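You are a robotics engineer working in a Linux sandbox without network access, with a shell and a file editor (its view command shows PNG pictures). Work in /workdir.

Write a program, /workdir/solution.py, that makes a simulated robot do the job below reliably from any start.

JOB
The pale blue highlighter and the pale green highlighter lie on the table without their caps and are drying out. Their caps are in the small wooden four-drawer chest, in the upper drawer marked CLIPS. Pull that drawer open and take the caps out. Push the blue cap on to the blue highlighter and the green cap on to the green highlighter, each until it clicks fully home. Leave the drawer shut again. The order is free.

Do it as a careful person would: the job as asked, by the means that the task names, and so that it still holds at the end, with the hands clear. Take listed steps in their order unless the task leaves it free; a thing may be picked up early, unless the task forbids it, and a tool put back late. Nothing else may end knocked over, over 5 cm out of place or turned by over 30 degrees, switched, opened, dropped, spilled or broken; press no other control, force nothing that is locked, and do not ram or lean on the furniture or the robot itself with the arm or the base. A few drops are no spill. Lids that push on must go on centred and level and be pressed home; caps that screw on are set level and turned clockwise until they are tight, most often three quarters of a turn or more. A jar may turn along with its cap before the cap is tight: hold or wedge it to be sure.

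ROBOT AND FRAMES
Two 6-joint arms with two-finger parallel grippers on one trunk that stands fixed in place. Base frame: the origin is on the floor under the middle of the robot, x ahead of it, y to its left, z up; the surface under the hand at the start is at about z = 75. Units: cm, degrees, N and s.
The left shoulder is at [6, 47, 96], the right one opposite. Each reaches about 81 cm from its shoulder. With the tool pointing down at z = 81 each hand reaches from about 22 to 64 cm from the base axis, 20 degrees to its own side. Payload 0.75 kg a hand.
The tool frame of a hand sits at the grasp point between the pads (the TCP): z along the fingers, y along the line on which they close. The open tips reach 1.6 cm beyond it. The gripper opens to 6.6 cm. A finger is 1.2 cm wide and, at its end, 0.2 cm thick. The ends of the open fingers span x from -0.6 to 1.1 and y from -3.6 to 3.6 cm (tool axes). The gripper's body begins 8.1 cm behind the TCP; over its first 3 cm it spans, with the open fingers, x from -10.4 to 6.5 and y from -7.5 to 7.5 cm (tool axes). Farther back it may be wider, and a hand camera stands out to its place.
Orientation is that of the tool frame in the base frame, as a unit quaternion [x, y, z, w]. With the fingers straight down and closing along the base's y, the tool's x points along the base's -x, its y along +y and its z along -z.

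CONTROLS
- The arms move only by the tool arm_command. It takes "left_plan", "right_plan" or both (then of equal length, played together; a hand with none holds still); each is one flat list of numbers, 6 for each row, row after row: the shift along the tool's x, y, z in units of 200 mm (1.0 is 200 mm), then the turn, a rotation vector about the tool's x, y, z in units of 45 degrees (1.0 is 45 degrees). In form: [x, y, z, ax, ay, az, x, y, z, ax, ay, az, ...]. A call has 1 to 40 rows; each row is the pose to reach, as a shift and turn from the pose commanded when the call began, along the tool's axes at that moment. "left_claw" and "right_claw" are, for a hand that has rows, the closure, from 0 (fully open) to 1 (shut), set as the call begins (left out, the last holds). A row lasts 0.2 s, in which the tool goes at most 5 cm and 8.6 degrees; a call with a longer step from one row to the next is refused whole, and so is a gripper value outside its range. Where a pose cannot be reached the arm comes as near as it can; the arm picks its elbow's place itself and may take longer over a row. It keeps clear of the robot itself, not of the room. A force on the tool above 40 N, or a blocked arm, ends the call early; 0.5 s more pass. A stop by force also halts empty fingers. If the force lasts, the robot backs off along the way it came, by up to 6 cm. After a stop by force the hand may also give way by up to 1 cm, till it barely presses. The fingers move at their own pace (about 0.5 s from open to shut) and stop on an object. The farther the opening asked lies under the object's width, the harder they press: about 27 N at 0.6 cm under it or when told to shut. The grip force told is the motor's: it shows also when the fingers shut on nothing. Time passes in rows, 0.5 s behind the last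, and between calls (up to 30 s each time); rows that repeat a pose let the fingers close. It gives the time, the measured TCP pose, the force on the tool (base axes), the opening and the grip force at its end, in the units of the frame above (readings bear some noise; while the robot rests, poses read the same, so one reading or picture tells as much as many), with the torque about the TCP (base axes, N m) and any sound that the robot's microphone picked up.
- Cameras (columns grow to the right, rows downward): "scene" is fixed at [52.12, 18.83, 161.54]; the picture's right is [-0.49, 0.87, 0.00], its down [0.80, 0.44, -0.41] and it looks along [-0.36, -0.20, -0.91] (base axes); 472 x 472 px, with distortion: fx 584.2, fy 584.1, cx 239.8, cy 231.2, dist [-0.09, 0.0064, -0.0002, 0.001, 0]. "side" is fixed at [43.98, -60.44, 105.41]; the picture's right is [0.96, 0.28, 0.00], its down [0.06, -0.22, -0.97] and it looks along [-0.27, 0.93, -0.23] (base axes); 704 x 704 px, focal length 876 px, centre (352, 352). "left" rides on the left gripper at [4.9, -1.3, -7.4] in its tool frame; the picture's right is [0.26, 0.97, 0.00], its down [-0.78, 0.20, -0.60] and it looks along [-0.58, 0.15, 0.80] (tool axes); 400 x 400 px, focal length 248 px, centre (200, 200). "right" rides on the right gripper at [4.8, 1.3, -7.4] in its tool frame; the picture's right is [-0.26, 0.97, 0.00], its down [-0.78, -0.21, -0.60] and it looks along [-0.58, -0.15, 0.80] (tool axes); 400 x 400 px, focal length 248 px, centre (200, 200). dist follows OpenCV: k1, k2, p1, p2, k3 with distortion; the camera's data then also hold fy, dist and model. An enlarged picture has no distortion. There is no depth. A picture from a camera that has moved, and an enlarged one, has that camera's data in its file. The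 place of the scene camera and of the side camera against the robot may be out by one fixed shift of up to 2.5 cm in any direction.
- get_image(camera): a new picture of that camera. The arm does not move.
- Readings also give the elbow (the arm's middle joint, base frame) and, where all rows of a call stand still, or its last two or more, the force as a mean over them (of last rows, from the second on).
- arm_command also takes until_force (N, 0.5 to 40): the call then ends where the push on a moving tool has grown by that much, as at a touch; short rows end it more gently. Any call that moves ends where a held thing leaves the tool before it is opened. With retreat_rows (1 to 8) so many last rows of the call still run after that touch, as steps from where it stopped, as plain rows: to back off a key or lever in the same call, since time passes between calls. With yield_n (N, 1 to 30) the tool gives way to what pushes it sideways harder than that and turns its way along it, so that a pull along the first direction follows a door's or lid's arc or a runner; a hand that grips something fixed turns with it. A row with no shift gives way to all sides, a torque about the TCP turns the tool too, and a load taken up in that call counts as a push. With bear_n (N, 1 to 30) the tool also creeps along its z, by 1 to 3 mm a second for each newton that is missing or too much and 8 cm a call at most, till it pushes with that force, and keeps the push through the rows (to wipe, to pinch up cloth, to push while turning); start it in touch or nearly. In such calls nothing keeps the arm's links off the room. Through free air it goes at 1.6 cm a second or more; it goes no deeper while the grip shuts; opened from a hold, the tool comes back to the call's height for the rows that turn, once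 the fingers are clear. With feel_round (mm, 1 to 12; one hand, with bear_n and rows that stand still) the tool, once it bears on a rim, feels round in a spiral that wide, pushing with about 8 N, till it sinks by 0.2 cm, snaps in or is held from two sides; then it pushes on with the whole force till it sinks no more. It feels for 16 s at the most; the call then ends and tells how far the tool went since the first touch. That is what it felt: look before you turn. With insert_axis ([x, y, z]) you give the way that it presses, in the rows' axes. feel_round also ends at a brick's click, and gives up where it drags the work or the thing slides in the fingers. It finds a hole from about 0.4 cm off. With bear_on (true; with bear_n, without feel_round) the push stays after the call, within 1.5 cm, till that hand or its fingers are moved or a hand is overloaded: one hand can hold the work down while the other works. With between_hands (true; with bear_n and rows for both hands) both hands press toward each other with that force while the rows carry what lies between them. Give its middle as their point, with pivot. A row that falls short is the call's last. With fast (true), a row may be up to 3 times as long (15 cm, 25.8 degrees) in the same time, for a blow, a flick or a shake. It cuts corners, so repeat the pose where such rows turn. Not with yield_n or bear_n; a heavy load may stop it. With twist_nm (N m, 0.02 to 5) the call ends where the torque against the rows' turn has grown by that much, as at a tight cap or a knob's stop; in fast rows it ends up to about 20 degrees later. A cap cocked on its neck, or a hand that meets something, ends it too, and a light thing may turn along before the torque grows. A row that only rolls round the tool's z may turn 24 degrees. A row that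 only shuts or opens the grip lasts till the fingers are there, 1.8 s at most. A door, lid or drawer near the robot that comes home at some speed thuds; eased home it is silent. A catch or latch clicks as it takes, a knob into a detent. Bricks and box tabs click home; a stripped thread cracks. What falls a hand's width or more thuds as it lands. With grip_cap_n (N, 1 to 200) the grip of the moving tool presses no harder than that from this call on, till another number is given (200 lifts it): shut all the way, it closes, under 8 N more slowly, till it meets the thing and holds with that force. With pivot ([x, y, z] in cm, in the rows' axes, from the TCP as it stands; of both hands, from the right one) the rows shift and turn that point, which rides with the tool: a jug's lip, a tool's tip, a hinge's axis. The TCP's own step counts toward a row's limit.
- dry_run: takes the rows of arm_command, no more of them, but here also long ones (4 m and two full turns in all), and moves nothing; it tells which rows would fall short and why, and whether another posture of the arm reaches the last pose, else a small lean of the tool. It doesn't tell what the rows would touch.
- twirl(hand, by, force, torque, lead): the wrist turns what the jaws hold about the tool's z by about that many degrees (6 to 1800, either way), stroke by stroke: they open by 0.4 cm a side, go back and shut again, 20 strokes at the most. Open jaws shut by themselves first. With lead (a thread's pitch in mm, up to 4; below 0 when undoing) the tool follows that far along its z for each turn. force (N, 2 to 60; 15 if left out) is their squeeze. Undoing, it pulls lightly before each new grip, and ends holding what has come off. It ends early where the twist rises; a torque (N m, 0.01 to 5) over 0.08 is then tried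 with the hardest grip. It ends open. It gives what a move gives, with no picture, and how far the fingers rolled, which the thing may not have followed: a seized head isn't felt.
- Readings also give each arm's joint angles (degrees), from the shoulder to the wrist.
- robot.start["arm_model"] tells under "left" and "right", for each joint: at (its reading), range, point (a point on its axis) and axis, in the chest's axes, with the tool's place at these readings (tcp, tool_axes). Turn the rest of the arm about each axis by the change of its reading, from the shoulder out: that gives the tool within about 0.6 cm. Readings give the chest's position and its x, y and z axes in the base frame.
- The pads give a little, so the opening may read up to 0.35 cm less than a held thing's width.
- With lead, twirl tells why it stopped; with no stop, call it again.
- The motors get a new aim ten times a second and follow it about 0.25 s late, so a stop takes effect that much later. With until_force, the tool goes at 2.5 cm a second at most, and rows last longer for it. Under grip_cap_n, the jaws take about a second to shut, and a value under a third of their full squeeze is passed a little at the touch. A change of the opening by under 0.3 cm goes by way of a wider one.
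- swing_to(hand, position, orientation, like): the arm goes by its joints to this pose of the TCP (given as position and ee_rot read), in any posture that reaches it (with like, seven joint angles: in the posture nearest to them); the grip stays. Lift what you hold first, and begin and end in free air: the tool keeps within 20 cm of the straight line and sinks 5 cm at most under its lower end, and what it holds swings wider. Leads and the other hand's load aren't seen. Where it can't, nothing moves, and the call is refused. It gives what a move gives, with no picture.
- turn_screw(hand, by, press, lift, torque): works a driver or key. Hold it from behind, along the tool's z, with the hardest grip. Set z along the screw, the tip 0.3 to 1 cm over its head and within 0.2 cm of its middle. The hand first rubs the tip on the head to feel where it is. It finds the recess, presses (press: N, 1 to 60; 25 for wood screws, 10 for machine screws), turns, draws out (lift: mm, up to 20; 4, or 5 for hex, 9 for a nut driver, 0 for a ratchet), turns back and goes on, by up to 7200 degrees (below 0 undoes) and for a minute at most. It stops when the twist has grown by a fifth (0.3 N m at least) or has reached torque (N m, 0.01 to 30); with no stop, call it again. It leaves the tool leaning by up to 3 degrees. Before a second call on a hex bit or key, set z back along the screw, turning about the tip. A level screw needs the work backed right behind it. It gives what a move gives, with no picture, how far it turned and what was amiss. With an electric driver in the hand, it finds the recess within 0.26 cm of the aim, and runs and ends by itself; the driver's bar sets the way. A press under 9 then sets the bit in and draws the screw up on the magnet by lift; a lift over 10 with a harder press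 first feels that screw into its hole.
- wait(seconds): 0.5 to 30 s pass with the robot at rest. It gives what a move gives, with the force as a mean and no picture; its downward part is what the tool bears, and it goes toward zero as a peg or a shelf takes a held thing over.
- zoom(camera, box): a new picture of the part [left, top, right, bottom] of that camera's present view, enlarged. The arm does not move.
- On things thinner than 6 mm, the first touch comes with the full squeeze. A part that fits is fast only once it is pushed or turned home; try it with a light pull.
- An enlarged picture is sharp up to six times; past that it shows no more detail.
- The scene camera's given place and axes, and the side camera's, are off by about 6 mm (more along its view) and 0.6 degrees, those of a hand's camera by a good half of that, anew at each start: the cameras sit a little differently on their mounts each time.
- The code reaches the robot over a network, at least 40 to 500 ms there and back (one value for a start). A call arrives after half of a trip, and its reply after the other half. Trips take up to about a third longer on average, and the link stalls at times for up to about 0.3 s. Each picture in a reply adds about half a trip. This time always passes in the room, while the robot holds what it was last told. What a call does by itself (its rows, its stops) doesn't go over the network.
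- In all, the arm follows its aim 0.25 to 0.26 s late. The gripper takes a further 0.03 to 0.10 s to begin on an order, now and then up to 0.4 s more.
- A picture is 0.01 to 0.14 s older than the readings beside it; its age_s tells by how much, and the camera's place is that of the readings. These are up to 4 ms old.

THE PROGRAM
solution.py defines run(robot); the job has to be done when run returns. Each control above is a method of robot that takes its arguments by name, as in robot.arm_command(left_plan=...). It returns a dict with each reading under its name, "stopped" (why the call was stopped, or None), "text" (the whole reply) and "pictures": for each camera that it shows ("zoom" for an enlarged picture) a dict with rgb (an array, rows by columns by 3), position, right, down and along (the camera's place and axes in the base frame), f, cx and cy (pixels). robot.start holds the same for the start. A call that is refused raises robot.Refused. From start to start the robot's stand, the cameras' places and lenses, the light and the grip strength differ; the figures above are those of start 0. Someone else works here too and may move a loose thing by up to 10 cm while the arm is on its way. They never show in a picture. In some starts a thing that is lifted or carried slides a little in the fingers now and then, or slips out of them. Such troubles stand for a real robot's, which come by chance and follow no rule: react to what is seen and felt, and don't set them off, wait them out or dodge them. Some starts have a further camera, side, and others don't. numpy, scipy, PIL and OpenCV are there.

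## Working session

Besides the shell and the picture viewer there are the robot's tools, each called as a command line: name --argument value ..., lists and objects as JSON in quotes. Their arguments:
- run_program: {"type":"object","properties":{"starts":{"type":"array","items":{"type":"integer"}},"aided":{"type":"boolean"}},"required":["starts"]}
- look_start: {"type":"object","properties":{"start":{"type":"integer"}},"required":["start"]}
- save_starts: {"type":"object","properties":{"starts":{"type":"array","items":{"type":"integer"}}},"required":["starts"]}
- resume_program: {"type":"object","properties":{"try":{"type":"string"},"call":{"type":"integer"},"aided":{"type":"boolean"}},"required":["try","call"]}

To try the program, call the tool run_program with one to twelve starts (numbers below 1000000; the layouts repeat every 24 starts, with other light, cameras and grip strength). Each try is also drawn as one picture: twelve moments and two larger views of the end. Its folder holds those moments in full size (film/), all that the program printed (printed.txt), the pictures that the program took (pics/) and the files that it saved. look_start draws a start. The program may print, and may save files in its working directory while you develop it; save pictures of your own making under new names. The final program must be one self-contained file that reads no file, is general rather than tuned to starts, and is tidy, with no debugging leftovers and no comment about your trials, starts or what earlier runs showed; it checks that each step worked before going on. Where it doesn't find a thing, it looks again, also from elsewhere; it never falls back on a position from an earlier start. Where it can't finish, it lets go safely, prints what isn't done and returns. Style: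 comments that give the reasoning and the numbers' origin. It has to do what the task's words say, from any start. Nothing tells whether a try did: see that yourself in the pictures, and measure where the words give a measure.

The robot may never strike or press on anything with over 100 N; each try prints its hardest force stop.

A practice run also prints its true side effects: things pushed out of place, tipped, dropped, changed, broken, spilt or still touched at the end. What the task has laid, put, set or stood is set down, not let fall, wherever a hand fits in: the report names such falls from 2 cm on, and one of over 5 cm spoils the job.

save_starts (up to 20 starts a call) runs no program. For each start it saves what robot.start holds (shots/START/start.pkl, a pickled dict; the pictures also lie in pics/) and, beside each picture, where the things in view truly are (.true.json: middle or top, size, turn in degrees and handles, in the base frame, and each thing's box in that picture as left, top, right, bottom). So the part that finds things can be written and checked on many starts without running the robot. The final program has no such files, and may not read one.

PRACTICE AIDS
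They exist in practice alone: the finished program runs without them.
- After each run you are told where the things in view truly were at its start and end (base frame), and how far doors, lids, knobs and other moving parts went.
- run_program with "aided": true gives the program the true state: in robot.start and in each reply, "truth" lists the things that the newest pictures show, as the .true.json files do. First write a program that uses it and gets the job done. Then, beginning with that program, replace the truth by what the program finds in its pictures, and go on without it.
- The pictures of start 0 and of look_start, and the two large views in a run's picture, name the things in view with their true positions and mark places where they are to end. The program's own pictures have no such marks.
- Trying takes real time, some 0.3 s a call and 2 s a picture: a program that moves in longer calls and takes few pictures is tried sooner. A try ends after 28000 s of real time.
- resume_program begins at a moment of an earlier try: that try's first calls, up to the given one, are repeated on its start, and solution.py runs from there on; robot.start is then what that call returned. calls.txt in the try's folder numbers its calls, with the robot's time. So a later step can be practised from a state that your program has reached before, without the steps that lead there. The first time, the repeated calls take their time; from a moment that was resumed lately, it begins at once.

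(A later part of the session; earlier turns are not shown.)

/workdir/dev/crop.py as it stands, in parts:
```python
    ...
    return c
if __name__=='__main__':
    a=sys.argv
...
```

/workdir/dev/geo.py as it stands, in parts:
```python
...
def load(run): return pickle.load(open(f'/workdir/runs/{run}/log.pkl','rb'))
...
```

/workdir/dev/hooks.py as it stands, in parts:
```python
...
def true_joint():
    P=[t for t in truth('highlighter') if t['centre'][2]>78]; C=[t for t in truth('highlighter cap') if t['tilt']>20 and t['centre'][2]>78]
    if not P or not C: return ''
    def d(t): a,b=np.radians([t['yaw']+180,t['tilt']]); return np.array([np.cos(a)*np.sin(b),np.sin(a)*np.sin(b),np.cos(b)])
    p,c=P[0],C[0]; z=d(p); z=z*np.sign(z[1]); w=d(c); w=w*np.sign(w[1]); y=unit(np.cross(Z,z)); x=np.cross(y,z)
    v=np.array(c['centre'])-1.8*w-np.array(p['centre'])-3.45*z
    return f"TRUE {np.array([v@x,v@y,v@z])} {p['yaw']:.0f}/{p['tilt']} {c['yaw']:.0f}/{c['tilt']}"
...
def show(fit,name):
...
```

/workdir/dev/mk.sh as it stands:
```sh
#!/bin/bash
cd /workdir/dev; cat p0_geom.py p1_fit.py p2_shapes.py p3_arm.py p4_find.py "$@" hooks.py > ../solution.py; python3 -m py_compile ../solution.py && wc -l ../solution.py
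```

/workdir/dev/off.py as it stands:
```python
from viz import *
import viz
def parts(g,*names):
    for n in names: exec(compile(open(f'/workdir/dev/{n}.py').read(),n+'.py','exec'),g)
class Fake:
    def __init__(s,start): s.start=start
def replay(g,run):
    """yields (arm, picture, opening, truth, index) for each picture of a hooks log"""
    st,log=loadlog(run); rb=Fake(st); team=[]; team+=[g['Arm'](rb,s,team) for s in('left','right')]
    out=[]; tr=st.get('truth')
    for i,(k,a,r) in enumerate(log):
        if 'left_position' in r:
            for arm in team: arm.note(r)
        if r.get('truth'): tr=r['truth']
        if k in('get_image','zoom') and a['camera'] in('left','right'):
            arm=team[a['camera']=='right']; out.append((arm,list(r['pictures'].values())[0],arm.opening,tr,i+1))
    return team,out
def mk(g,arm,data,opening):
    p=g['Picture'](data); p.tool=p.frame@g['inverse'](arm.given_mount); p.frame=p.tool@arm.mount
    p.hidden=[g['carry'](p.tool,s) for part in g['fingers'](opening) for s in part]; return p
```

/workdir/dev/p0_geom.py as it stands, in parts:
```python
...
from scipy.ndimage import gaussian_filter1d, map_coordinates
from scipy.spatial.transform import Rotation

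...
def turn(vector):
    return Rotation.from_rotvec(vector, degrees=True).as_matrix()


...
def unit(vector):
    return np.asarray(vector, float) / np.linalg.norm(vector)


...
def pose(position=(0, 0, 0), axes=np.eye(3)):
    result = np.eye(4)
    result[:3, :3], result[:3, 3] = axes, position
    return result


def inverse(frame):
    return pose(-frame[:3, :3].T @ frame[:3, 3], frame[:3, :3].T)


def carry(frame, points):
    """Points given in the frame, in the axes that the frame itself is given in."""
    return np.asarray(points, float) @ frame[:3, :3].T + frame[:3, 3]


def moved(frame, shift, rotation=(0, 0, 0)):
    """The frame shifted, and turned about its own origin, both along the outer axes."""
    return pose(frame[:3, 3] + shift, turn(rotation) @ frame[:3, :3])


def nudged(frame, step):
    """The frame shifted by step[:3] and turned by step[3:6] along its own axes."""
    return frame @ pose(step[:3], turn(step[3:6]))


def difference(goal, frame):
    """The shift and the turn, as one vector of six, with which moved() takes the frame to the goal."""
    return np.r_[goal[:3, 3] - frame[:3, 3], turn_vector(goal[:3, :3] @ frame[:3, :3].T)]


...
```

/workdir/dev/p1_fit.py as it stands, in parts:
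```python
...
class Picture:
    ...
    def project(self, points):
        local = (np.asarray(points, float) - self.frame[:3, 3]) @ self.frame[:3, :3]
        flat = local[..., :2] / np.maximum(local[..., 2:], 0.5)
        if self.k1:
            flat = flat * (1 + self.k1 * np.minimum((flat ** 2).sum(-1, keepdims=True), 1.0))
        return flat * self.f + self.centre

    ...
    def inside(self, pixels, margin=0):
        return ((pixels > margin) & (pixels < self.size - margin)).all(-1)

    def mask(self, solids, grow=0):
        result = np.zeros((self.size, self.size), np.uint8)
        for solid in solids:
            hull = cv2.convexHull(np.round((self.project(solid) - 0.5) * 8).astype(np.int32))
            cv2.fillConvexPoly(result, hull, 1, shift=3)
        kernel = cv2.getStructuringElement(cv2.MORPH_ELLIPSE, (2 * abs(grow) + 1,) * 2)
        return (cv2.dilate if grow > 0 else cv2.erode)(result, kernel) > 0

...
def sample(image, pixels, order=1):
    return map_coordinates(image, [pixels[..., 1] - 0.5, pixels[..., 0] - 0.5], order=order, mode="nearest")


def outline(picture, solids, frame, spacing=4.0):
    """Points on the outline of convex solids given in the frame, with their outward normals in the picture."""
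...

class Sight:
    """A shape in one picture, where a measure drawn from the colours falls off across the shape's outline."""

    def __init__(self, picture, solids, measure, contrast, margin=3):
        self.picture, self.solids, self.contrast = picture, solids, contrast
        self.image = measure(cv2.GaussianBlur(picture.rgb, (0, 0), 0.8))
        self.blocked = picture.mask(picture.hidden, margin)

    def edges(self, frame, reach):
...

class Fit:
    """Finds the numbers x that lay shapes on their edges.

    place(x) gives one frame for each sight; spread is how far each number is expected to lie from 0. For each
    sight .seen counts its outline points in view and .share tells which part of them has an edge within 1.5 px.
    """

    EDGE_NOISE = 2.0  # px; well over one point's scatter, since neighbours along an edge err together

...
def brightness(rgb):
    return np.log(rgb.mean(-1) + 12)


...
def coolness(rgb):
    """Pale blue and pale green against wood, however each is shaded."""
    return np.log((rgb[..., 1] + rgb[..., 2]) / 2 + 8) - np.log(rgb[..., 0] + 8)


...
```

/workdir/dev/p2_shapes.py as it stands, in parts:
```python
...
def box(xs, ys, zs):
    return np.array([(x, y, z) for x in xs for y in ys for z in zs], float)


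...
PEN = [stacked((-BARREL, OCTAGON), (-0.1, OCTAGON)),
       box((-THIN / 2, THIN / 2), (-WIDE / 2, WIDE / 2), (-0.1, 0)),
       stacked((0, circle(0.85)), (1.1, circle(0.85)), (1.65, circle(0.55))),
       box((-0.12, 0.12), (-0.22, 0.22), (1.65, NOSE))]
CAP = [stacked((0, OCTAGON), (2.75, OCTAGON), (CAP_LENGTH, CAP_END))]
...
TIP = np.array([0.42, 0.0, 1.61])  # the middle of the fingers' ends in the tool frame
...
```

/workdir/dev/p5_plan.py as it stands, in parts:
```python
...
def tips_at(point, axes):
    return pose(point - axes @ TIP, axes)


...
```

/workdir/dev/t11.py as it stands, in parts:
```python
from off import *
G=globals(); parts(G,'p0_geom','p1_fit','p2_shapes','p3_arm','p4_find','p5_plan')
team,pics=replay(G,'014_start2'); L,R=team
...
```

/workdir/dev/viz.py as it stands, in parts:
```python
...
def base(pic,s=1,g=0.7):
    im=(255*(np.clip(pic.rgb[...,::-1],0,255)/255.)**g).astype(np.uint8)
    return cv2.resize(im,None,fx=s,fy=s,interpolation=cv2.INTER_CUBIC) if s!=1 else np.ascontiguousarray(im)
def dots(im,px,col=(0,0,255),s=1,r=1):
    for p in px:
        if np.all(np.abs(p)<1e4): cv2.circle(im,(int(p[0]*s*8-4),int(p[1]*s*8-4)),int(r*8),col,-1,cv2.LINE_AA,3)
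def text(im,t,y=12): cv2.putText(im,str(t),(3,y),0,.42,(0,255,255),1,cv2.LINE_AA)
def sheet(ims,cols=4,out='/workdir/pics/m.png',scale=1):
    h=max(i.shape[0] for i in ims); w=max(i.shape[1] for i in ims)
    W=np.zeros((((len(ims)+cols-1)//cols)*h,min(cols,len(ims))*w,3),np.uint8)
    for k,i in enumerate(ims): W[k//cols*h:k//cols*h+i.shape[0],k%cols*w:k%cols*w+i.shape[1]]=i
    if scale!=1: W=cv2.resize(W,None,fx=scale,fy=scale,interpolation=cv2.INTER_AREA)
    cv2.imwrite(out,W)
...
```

View /workdir/pics/m.png

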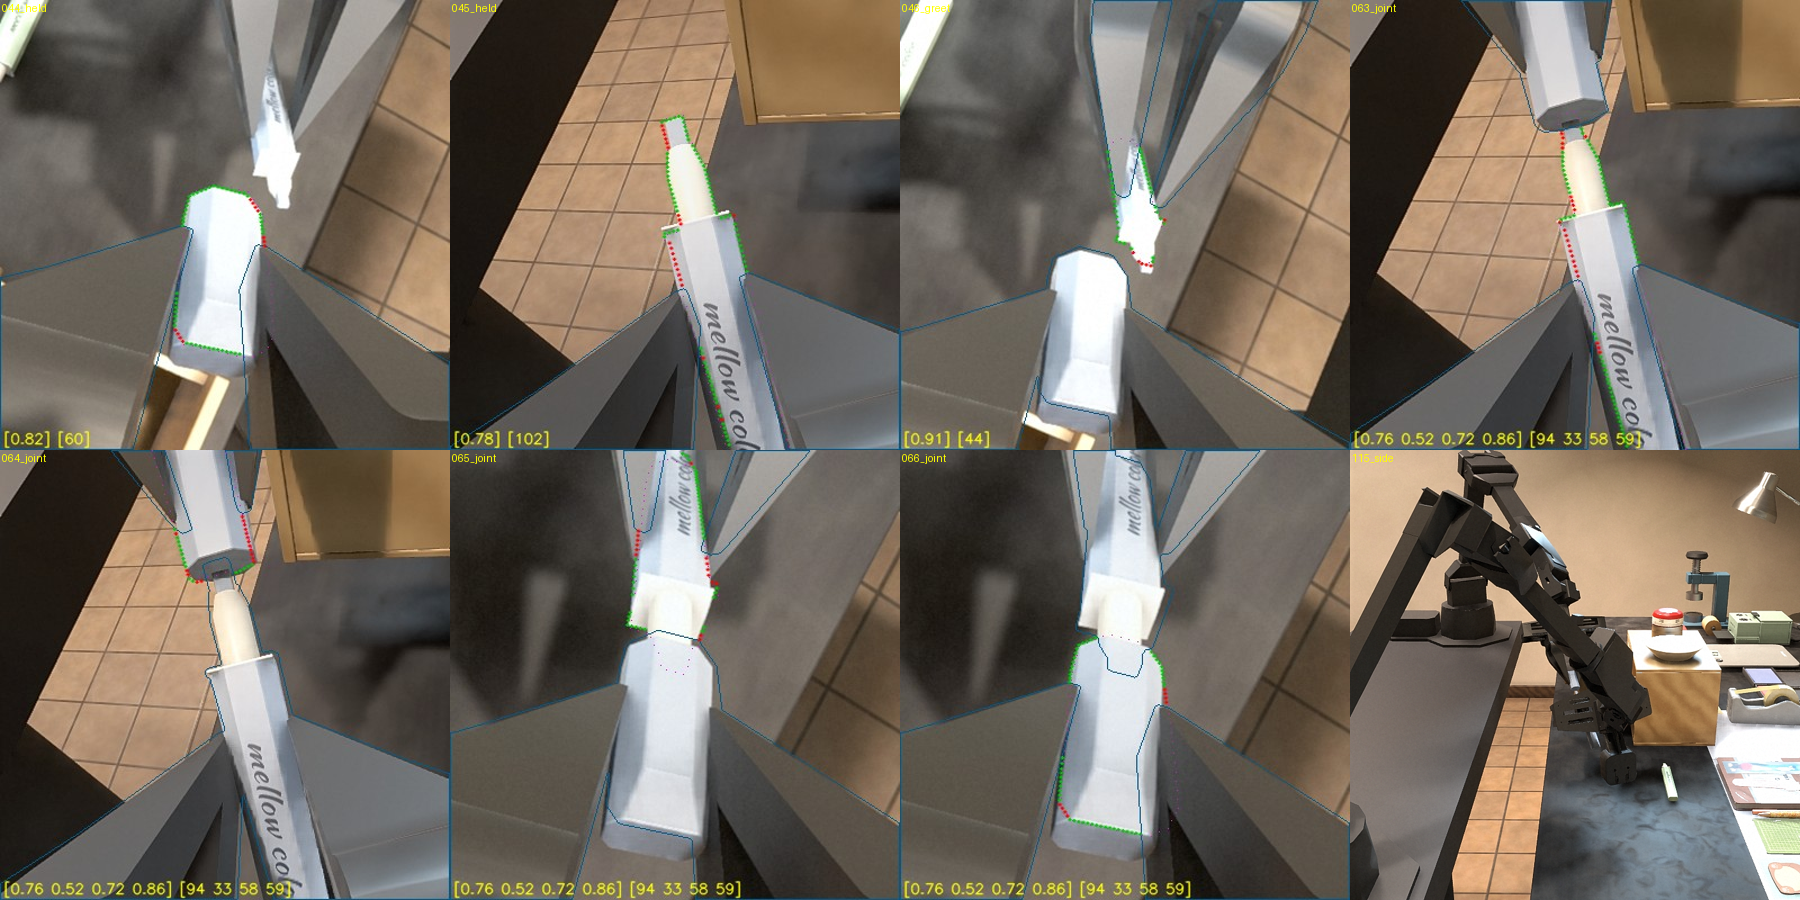

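```bash
cd /workdir; python3 - <<'E'
import cv2,glob,numpy as np
d=glob.glob('runs/016*/pics')[0]
def c(n,b,g=.8):
    im=cv2.imread(f'{d}/{n}.png'); print(im.shape); s=im.shape[0]/450
    x0,y0,x1,y1=[int(v*s) for v in b]; im=im[y0:y1,x0:x1]
    return cv2.resize((255*(im/255.)**g).astype(np.uint8),(560,560),interpolation=cv2.INTER_CUBIC)
cv2.imwrite('pics/m.png',np.vstack([np.hstack([c('106_zoom',(140,40,300,200)),c('121_zoom',(140,50,300,210)),c('165_zoom',(140,50,300,210))]),np.hstack([c('122_zoom',(110,220,330,440)),c('169_zoom',(0,0,450,450)),c('173_side',(120,200,360,440))])]))
E
```

```text
(400, 400, 3)
(400, 400, 3)
(400, 400, 3)
(400, 400, 3)
(400, 400, 3)
(704, 704, 3)
```

View /workdir/pics/m.png

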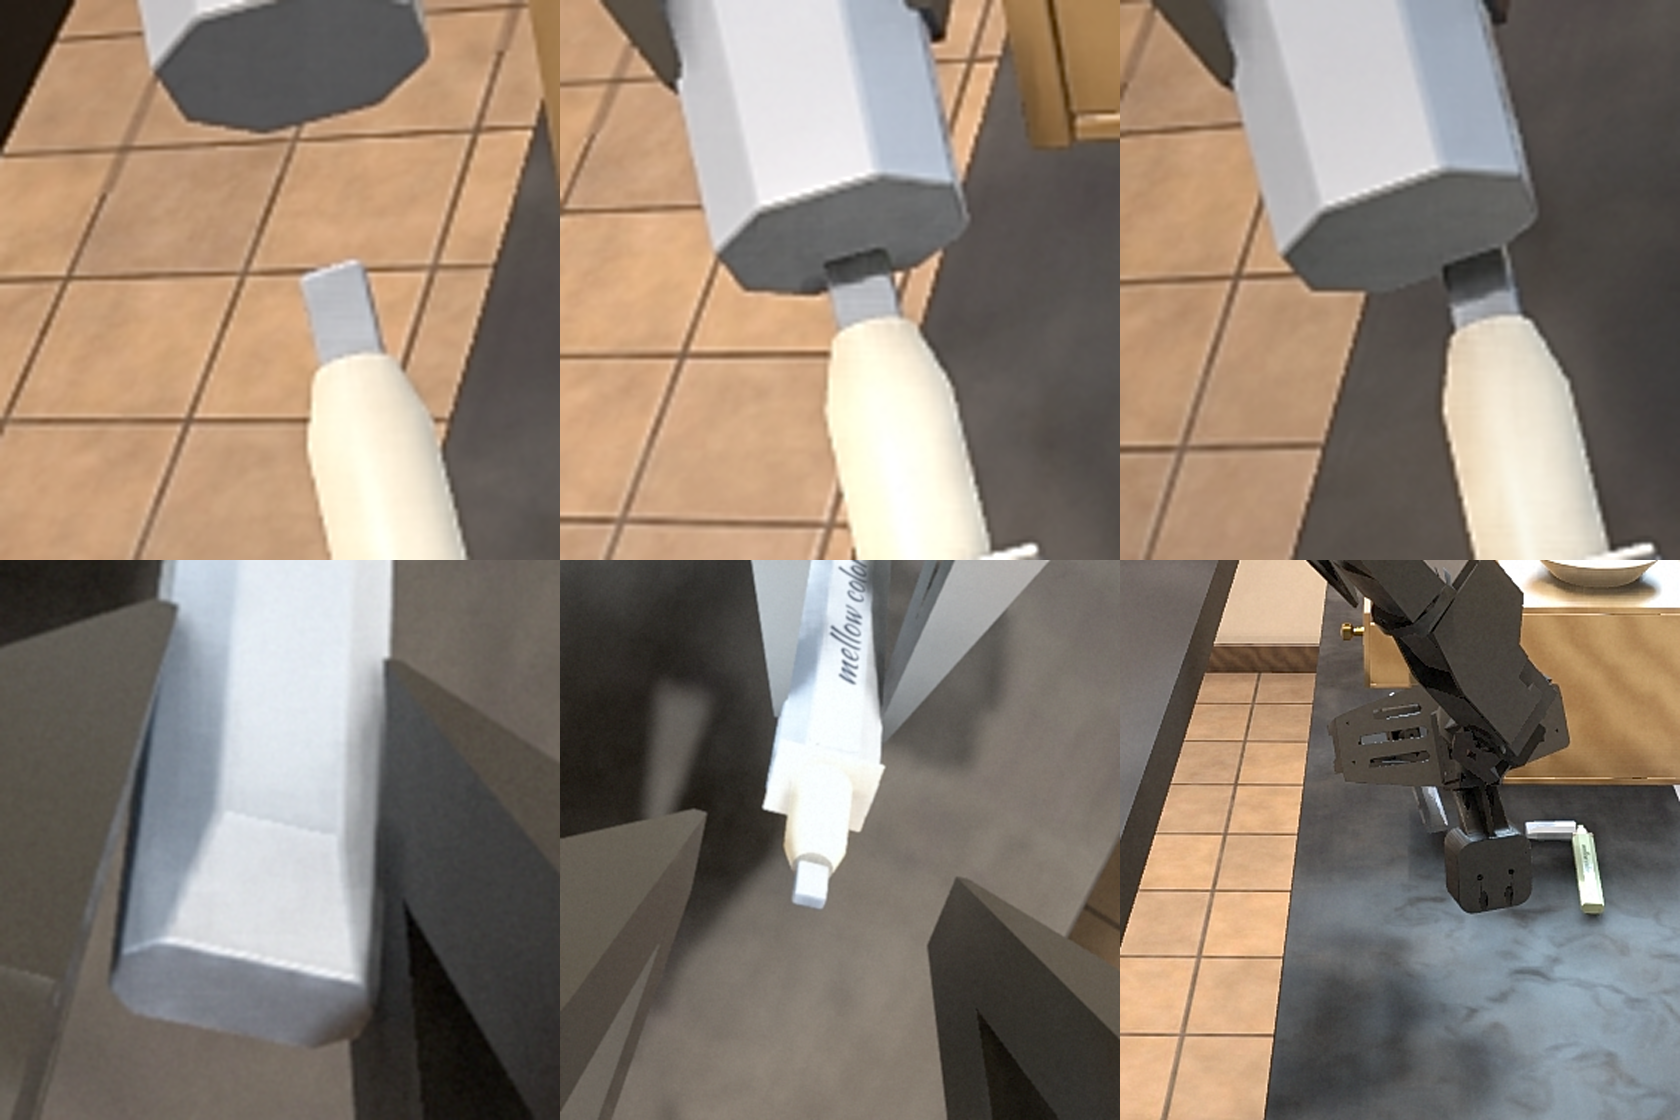

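```bash
cd /workdir/dev; cat shapefit.py | head -40; python3 - <<'E'
import pickle
st,log=pickle.load(open('/workdir/runs/016_start2/log.pkl','rb'))
for i,(k,a,r) in enumerate(log):
    if i+1 in (62,72,73,98,141):
        print(i+1,k,a,[t for t in r.get('truth',[]) if 'highl' in t['name']])
print([ (i+1,a['camera'][0]) for i,(k,a,r) in enumerate(log) if k in('zoom','get_image')])
print(log[140][2].keys())
E
```

```text
from scipy.optimize import least_squares
def signed(p,solids,F,pts):
    ds=[]
    for solid in solids:
        px=p.project(carry(F,solid)); o=cv2.convexHull(px.astype(np.float32),returnPoints=False).ravel(); h=px[o]
        sd=np.roll(h,-1,0)-h; n=np.c_[sd[:,1],-sd[:,0]]/(np.linalg.norm(sd,axis=1)[:,None]+1e-9)
        ds.append(((pts[:,None]-h)*n).sum(-1).max(1))
    return np.min(ds,0)
def shapefit(views,make,q0,qs,rounds=3,spread=(1,1,1,5,5,5)):
    """views: [picture, frame, measure, contrast]; make(q)->solids; last q is the px bias"""
    q0=np.array(q0,float); q=q0.copy(); qs=np.array(qs,float); n=len(q)
    for r in range(rounds):
        E=[]
        for p,F,m,c in views:
            pts,nr,fd,cl=Sight(p,make(q),m,c).edges(F,6 if r==0 else 3.5); E.append(fd[cl])
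        def res(x):
            qq=q0+x[:n]*qs; S=make(qq); mid=pose(middle_of(S))
            return np.concatenate([x[:n]*.5]+[np.r_[signed(v[0],S,nudged(v[1]@mid,x[n+6*k:n+6*k+6])@inverse(mid),e)-qq[-1],x[n+6*k:n+6*k+6]/spread*.5] for k,(v,e) in enumerate(zip(views,E))])
        J=np.zeros((n+sum(len(e)+6 for e in E),n+6*len(views)),bool); J[:,:n]=1; i=n
        for k,e in enumerate(E): J[i:i+len(e)+6,n+6*k:n+6*k+6]=1; i+=len(e)+6
        s=least_squares(res,np.r_[(q-q0)/qs,np.zeros(6*len(views))],loss='cauchy',f_scale=.7,jac_sparsity=J,diff_step=None,max_nfev=30,x_scale='jac')
        q=q0+s.x[:n]*qs; mid=pose(middle_of(make(q)))
        for k,v in enumerate(views): v[1]=nudged(v[1]@mid,s.x[n+6*k:n+6*k+6])@inverse(mid)
        print(r,q.round(3),'median',np.median(abs(s.fun)).round(2),'p90',np.percentile(abs(s.fun),90).round(2))
    return q
62 arm_command {'right_plan': [0.009775970076147545, 0.028988993949263176, 0.024168860505182722, -0.012357397399103211, 0.01602801916168099, -0.005806706060853285, -0.014306467363429576, 0.037151299005959613, 0.05554279217311162, -0.013118753693370115, 0.01577379065807818, -0.004142562977622229, -0.03839388313484484, 0.045301547329115975, 0.08691284624490692, -0.013873678190583681, 0.015517355520114583, -0.002476660211850816, -0.03839388313484484, 0.045301547329115975, 0.08691284624490692, -0.01387367819058368, 0.015517355520114514, -0.0024766602118508124], 'right_claw': 0.48484848484848486} [{'name': 'highlighter', 'centre': [38.0, -9.3, 75.6], 'size': [1.2, 1.5, 11.3], 'yaw': -90.0, 'tilt': 90, 'foot_top_z': [75.0, 76.2]}, {'name': 'highlighter', 'centre': [48.0, -9.3, 75.6], 'size': [1.2, 1.5, 11.3], 'yaw': -90.0, 'tilt': 90, 'foot_top_z': [75.0, 76.2]}, {'name': 'highlighter cap', 'centre': [39.5, 10.5, 93.9], 'size': [1.2, 1.5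, 3.6], 'yaw': -87.0, 'tilt': 16, 'foot_top_z': [92.0, 95.8]}, {'name': 'highlighter cap', 'centre': [39.9, 6.6, 85.0], 'size': [1.2, 1.5, 3.6], 'yaw': -90.0, 'tilt': 0, 'foot_top_z': [83.2, 86.8]}]
72 zoom {'camera': 'left', 'box': [104, 35, 320, 251]} [{'name': 'highlighter', 'centre': [34.5, -5.8, 85.0], 'size': [1.2, 1.5, 11.3], 'yaw': -70.0, 'tilt': 57, 'foot_top_z': [81.4, 88.6]}, {'name': 'highlighter', 'centre': [48.0, -9.3, 75.6], 'size': [1.2, 1.5, 11.3], 'yaw': -90.0, 'tilt': 90, 'foot_top_z': [75.0, 76.2]}, {'name': 'highlighter cap', 'centre': [35.0, 3.6, 96.0], 'size': [1.2, 1.5, 3.6], 'yaw': 102.0, 'tilt': 57, 'foot_top_z': [94.6, 97.5]}, {'name': 'highlighter cap', 'centre': [39.9, 6.6, 85.0], 'size': [1.2, 1.5, 3.6], 'yaw': -90.0, 'tilt': 0, 'foot_top_z': [83.2, 86.8]}]
73 zoom {'camera': 'right', 'box': [44, 0, 298, 254]} [{'name': 'highlighter', 'centre': [34.5, -5.8, 85.0], 'size': [1.2, 1.5, 11.3], 'yaw': -70.0, 'tilt': 57, 'foot_top_z': [81.4, 88.6]}, {'name': 'highlighter', 'centre': [48.0, -9.3, 75.6], 'size': [1.2, 1.5, 11.3], 'yaw': -90.0, 'tilt': 90, 'foot_top_z': [75.0, 76.2]}, {'name': 'highlighter cap', 'centre': [35.0, 3.6, 96.1], 'size': [1.2, 1.5, 3.6], 'yaw': 102.0, 'tilt': 57, 'foot_top_z': [94.6, 97.5]}, {'name': 'highlighter cap', 'centre': [39.9, 6.6, 85.0], 'size': [1.2, 1.5, 3.6], 'yaw': -90.0, 'tilt': 0, 'foot_top_z': [83.2, 86.8]}]
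98 zoom {'camera': 'left', 'box': [123, 49, 306, 232]} [{'name': 'highlighter', 'centre': [34.6, -6.0, 84.8], 'size': [1.2, 1.5, 11.3], 'yaw': -70.0, 'tilt': 57, 'foot_top_z': [81.2, 88.3]}, {'name': 'highlighter', 'centre': [48.0, -9.3, 75.6], 'size': [1.2, 1.5, 11.3], 'yaw': -90.0, 'tilt': 90, 'foot_top_z': [75.0, 76.2]}, {'name': 'highlighter cap', 'centre': [32.6, -0.1, 88.9], 'size': [1.2, 1.5, 3.6], 'yaw': 104.0, 'tilt': 60, 'foot_top_z': [87.5, 90.4]}, {'name': 'highlighter cap', 'centre': [39.9, 6.6, 85.0], 'size': [1.2, 1.5, 3.6], 'yaw': -90.0, 'tilt': 0, 'foot_top_z': [83.2, 86.8]}]
141 zoom {'camera': 'left', 'box': [123, 52, 301, 230]} [{'name': 'highlighter', 'centre': [36.6, -8.7, 82.9], 'size': [1.2, 1.5, 11.3], 'yaw': -72.0, 'tilt': 60, 'foot_top_z': [79.5, 86.3]}, {'name': 'highlighter', 'centre': [48.0, -9.3, 75.6], 'size': [1.2, 1.5, 11.3], 'yaw': -90.0, 'tilt': 90, 'foot_top_z': [75.0, 76.2]}, {'name': 'highlighter cap', 'centre': [34.5, -2.9, 87.0], 'size': [1.2, 1.5, 3.6], 'yaw': 105.0, 'tilt': 62, 'foot_top_z': [85.6, 88.4]}, {'name': 'highlighter cap', 'centre': [39.9, 6.6, 85.0], 'size': [1.2, 1.5, 3.6], 'yaw': -90.0, 'tilt': 0, 'foot_top_z': [83.2, 86.8]}]
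[(4, 'r'), (6, 'r'), (10, 'l'), (12, 'l'), (15, 'l'), (18, 'l'), (19, 'l'), (20, 'l'), (21, 'l'), (24, 'l'), (26, 'l'), (28, 'l'), (30, 'l'), (39, 'l'), (40, 'l'), (43, 'l'), (45, 'l'), (47, 'l'), (49, 'l'), (54, 'r'), (57, 'r'), (59, 'r'), (61, 'r'), (63, 'r'), (65, 'r'), (72, 'l'), (73, 'r'), (74, 'l'), (77, 'r'), (78, 'l'), (83, 'r'), (84, 'l'), (87, 'r'), (88, 'l'), (93, 'r'), (94, 'l'), (95, 's'), (97, 'r'), (98, 'l'), (100, 'r'), (101, 'l'), (104, 'r'), (105, 'l'), (108, 'r'), (109, 'l'), (112, 'r'), (113, 'l'), (116, 'r'), (117, 'l'), (120, 'r'), (121, 'l'), (124, 'r'), (125, 'l'), (128, 'r'), (129, 'l'), (132, 'r'), (133, 'l'), (136, 'r'), (137, 'l'), (140, 'r'), (141, 'l'), (143, 'r'), (144, 'l'), (146, 'r'), (147, 'l'), (148, 's')]
dict_keys(['stopped', 'text', '2.25 times; it has an f, cx and cy of its own', 'truth', 'pictures'])
```

```bash
cd /workdir/dev; python3 - <<'E'
s=open('hooks.py').read()
s=s.replace("def d(t): a,b=np.radians([t['yaw']+180,t['tilt']]); return np.array([np.cos(a)*np.sin(b),np.sin(a)*np.sin(b),np.cos(b)])","def d(t): a,b=np.radians([t['yaw'],t['tilt']]); g=np.sign(np.sin(a)); return np.array([g*np.cos(a)*np.sin(b),g*np.sin(a)*np.sin(b),np.cos(b)])")
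s=s.replace("y=unit(np.cross(Z,z)); x=np.cross(y,z)\n    v=","y=unit(np.cross(Z,z)); x=np.cross(y,z)\n    v=")
open('hooks.py','w').write(s)

s=open('p0_geom.py').read()
s=s.replace("from scipy.spatial.transform","from scipy.spatial import ConvexHull\nfrom scipy.spatial.transform")
open('p0_geom.py','w').write(s)

s=open('p1_fit.py').read()
a=s.index("class Sight:"); b=s.index("class Fit:")
s=s[:a]+'''def wireframe(picture, solids, frame, spacing=4.0):
    """Like outline, but with the visible creases between facets too."""
    camera = carry(inverse(frame), picture.frame[:3, 3])
    hulls, ends = [ConvexHull(solid) for solid in solids], []
    for hull in hulls:
        facet, corner = np.nonzero(hull.neighbors > np.arange(len(hull.neighbors))[:, None])
        pair = hull.equations[[facet, hull.neighbors[facet, corner]]]
        facing = (pair @ np.r_[camera, 1] > 0).sum(0)
        shown = (facing == 1) | (facing == 2) & ((pair[0, :, :3] * pair[1, :, :3]).sum(1) < 0.87)  # 30 degrees
        ends.append(hull.points[hull.simplices[facet[:, None], (corner[:, None] + (1, 2)) % 3]][shown])
    ends = np.vstack(ends)
    side = np.diff(picture.project(carry(frame, ends)), axis=1)[:, 0]
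    length = np.linalg.norm(side, axis=1) + 1e-9
    total = np.cumsum(length)
    along = np.arange(spacing / 2, total[-1], max(spacing, total[-1] / 1200))
    k = np.searchsorted(total, along)
    points = ends[k, 1] + ((total[k] - along) / length[k])[:, None] * (ends[k, 0] - ends[k, 1])
    free = np.ones(len(k), bool)
    for hull in hulls:  # a point is hidden if its line of sight enters a solid, taken a hair smaller, before it
        near, far = (carry(pose(), at) @ hull.equations[:, :3].T + hull.equations[:, 3] + 0.01 for at in (camera, points))
        share = near / np.where(near == far, 1e-9, near - far)
        free &= np.where(near > far, share, 0).max(1) > np.where(near <= far, share, 1).min(1).clip(max=1)
    return points[free], (side[:, ::-1] * (1, -1) / length[:, None])[k][free]


class Sight:
    """A shape in one picture, where a measure drawn from the colours falls off across the shape's outline."""

    lines = staticmethod(outline)

    def __init__(self, picture, solids, measure, contrast, margin=3):
        self.picture, self.solids, self.contrast = picture, solids, contrast
        self.image = measure(cv2.GaussianBlur(picture.rgb, (0, 0), 0.8))
        self.blocked = picture.mask(picture.hidden, margin)

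    def fall(self, lines, side):
        """How steeply the measure falls along lines of points half a pixel apart, averaged to both sides."""
        profile = sum(sample(self.image, lines + k * side) for k in (-1, 0, 1)) / 3
        return -2 * gaussian_filter1d(profile, 1.5, axis=1, order=1, mode="nearest")

    def edges(self, frame, reach):
        """The shape's points in view, their normals, where the steepest fall near each lies, and if it is clear."""
        points, normals = self.lines(self.picture, self.solids, frame)
        pixels = self.picture.project(carry(frame, points))
        keep = self.picture.inside(pixels, 3) & ~sample(self.blocked, pixels, 0)
        points, normals, pixels = points[keep], normals[keep], pixels[keep]
        steps = np.arange(-reach - 2, reach + 2.01, 0.5)
        line = pixels[:, None] + steps[:, None] * normals[:, None]
        fall = self.fall(line, normals[:, None, ::-1] * (1.5, -1.5))
        fall[sample(self.blocked, line, 0) | ~self.picture.inside(line, 1)] = 0
        peak = (fall >= np.roll(fall, 1, 1)) & (fall >= np.roll(fall, -1, 1)) & (np.abs(steps) <= reach)
        score = fall * peak * (1 - 0.5 * (steps / reach) ** 2)
        best, rows = np.clip(score.argmax(1), 1, len(steps) - 2), np.arange(len(points))
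        before, top, after = (fall[rows, best + k] for k in (-1, 0, 1))
        offset = steps[best] + np.clip(0.25 * (before - after) / np.minimum(before - 2 * top + after, -1e-9), -0.5, 0.5)
        return points, normals, pixels + offset[:, None] * normals, (score[rows, best] > 0) & (top > self.contrast)

    def evidence(self, pixels, normals, blur):
        """How much each pixel looks like an edge with that normal, give or take blur pixels."""
        across = normals * max(2.5, blur)
        return np.clip(sample(self.image, pixels - across, 0) - sample(self.image, pixels + across, 0), 0, 20 * self.contrast)

    def scores(self, frame, shifts, step):
        """How well the shape fits in the frame after each of the shifts, which are step apart."""
        points, normals = self.lines(self.picture, self.solids, frame, 7.0)
        pixels = self.picture.project(carry(frame, points) + shifts[:, None])
        evidence = self.evidence(pixels, normals, 0.8 * step * self.picture.f / np.linalg.norm((frame - self.picture.frame)[:3, 3]))
        return (evidence * (self.picture.inside(pixels) & ~sample(self.blocked, pixels, 0))).mean(-1)

    def sweep(self, guesses, axes, reach, step):
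        """The guess that fits best once it is shifted by up to reach (three numbers) along the axes."""
        shifts = grid(reach, step) @ axes.T
        scores = np.array([self.scores(guess, shifts, min(step)) for guess in guesses])
        guess, shift = np.unravel_index(scores.argmax(), scores.shape)
        return moved(guesses[guess], shifts[shift])


class CloseSight(Sight):
    """A shape so near that its facets show. A shaded facet may be darker than what is behind it, and a crease stronger
    than the outline beside it; so all edges are modelled, and any change of colour across them counts."""

    lines = staticmethod(wireframe)

    def __init__(self, picture, solids):
        super().__init__(picture, solids, lambda rgb: np.stack([brightness(rgb), 1.5 * coolness(rgb)]), 0.012)
        self.maps = {}

    def fall(self, lines, side):
        profiles = [sum(sample(image, lines + k * side) for k in (-1, 0, 1)) / 3 for image in self.image]
        return 2 * np.linalg.norm(gaussian_filter1d(np.array(profiles), 1.5, axis=2, order=1, mode="nearest"), axis=0)

    def evidence(self, pixels, normals, blur):
        size = int(np.clip(round(blur), 1, 6))
        if size not in self.maps:  # for each of 12 directions: the edges that face that way, weak ones nearly as strong
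            down, right = np.gradient([cv2.GaussianBlur(image, (0, 0), 0.8) for image in self.image], axis=(1, 2))
            whole = np.sqrt((right ** 2 + down ** 2).sum(0)) + 1e-9
            parts = [np.linalg.norm(right * np.cos(way) + down * np.sin(way), axis=0) for way in np.arange(12) * np.pi / 12]
            self.maps[size] = np.array([cv2.GaussianBlur(cv2.dilate(((part / whole) ** 8 * whole ** 2 / (whole ** 2 + 0.025 ** 2)).astype(np.float32),
                                                                    np.ones((size // 2 * 2 + 1,) * 2)), (0, 0), size / 2) for part in parts])
        column, row = np.clip(pixels, 0, self.picture.size - 1).astype(int).transpose(2, 0, 1)
        return self.maps[size][np.round(np.arctan2(normals[:, 1], normals[:, 0]) * 12 / np.pi).astype(int) % 12, row, column] - 0.15


def grid(reach, step):
    return box(*(np.arange(-(far // near), far // near + 1) * near for far, near in zip(reach, step)))


'''+s[b:]
open('p1_fit.py','w').write(s)
E
cat > t12.py <<'E'
from off import *
G=globals(); parts(G,'p0_geom','p1_fit','p2_shapes','p3_arm','p4_find','p5_plan')
team,pics=replay(G,'016_start2'); L,R=team
_,_,L.mount,R.mount,*_=pickle.load(open('/workdir/runs/016_start2/state.pkl','rb'))
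P={n:mk(G,a,d,o) for a,d,o,tr,n in pics}
pen=inverse(tips_at(Z*-1.6-.2*X*0,turn(Z*180)@turn(-Y*60))); cap=inverse(tips_at(Z*1.8,turn(X*180)@turn(-Y*20)))
def vis(sight,F,s=1.5):
    p=sight.picture; im=base(p,s,.8)
    pts,nr,fd,cl=sight.edges(F,3); px=p.project(carry(F,pts)); ok=cl&(abs(((px-fd)*nr).sum(1))<1.5)
    dots(im,px[ok],(0,200,0),s,1); dots(im,px[~ok],(0,0,255),s,1); text(im,f'{ok.mean():.2f} {len(ok)}'); return im
if __name__=='__main__':
  ims=[]
  for n,shape,frame in ((72,CAP,cap),(78,CAP,cap),(84,CAP,cap),(73,PEN,pen),(77,PEN,pen),(83,PEN,pen)):
    p=P[n]; t=time.time(); S=CloseSight(p,shape)
    guesses = [p.tool @ pose(TIP, turn(Y * pitch)) @ pose(-TIP) @ frame for pitch in range(-18, 19, 3)]
    g=S.sweep(guesses,p.tool[:3,:3],(1.3,.1,1.3),(.06,.06,.06))
    f=Fit([S],lambda x:[nudged(g,x)],[.3,.08,.3,1.5,5,1.5],(5,4,3,3))
    print(n,difference(inverse(p.tool)@g,frame),difference(inverse(p.tool)@f.frames[0],frame),f.share,f.doubt,round(time.time()-t,1))
    ims.append(vis(S,f.frames[0]))
  sheet(ims,3)
E
python3 t12.py
```

```text
72 [-0.09  0.06 -0.33 -0.    3.    0.  ] [-0.11  0.   -0.37  0.86  2.35 -1.55] [0.82] [0.05 0.01 0.06 0.25 0.84 0.81] 0.8
78 [-0.12  0.06 -0.48 -0.   -0.    0.  ] [-0.11  0.01 -0.4   0.46  1.84 -1.82] [0.82] [0.04 0.01 0.05 0.21 0.69 0.68] 0.9
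84 [-0.09  0.06 -0.33 -0.    3.   -0.  ] [-0.12  0.01 -0.38  0.42  1.91 -1.79] [0.78] [0.04 0.01 0.04 0.2  0.63 0.66] 1.0
73 [ 0.22 -0.06  0.29  0.    3.    0.  ] [ 0.26 -0.02 -0.02  1.78 -1.37  0.25] [0.84] [0.06 0.01 0.02 0.2  0.81 0.85] 2.0
77 [ 0.16 -0.06  0.35 -0.    3.    0.  ] [ 0.25 -0.02  0.01  1.84 -1.12  0.43] [0.87] [0.06 0.01 0.02 0.19 0.82 0.82] 1.9
83 [ 0.22 -0.06  0.29 -0.    3.    0.  ] [ 0.26 -0.02  0.01  1.77 -1.22  0.45] [0.86] [0.06 0.01 0.02 0.18 0.87 0.82] 1.9
```

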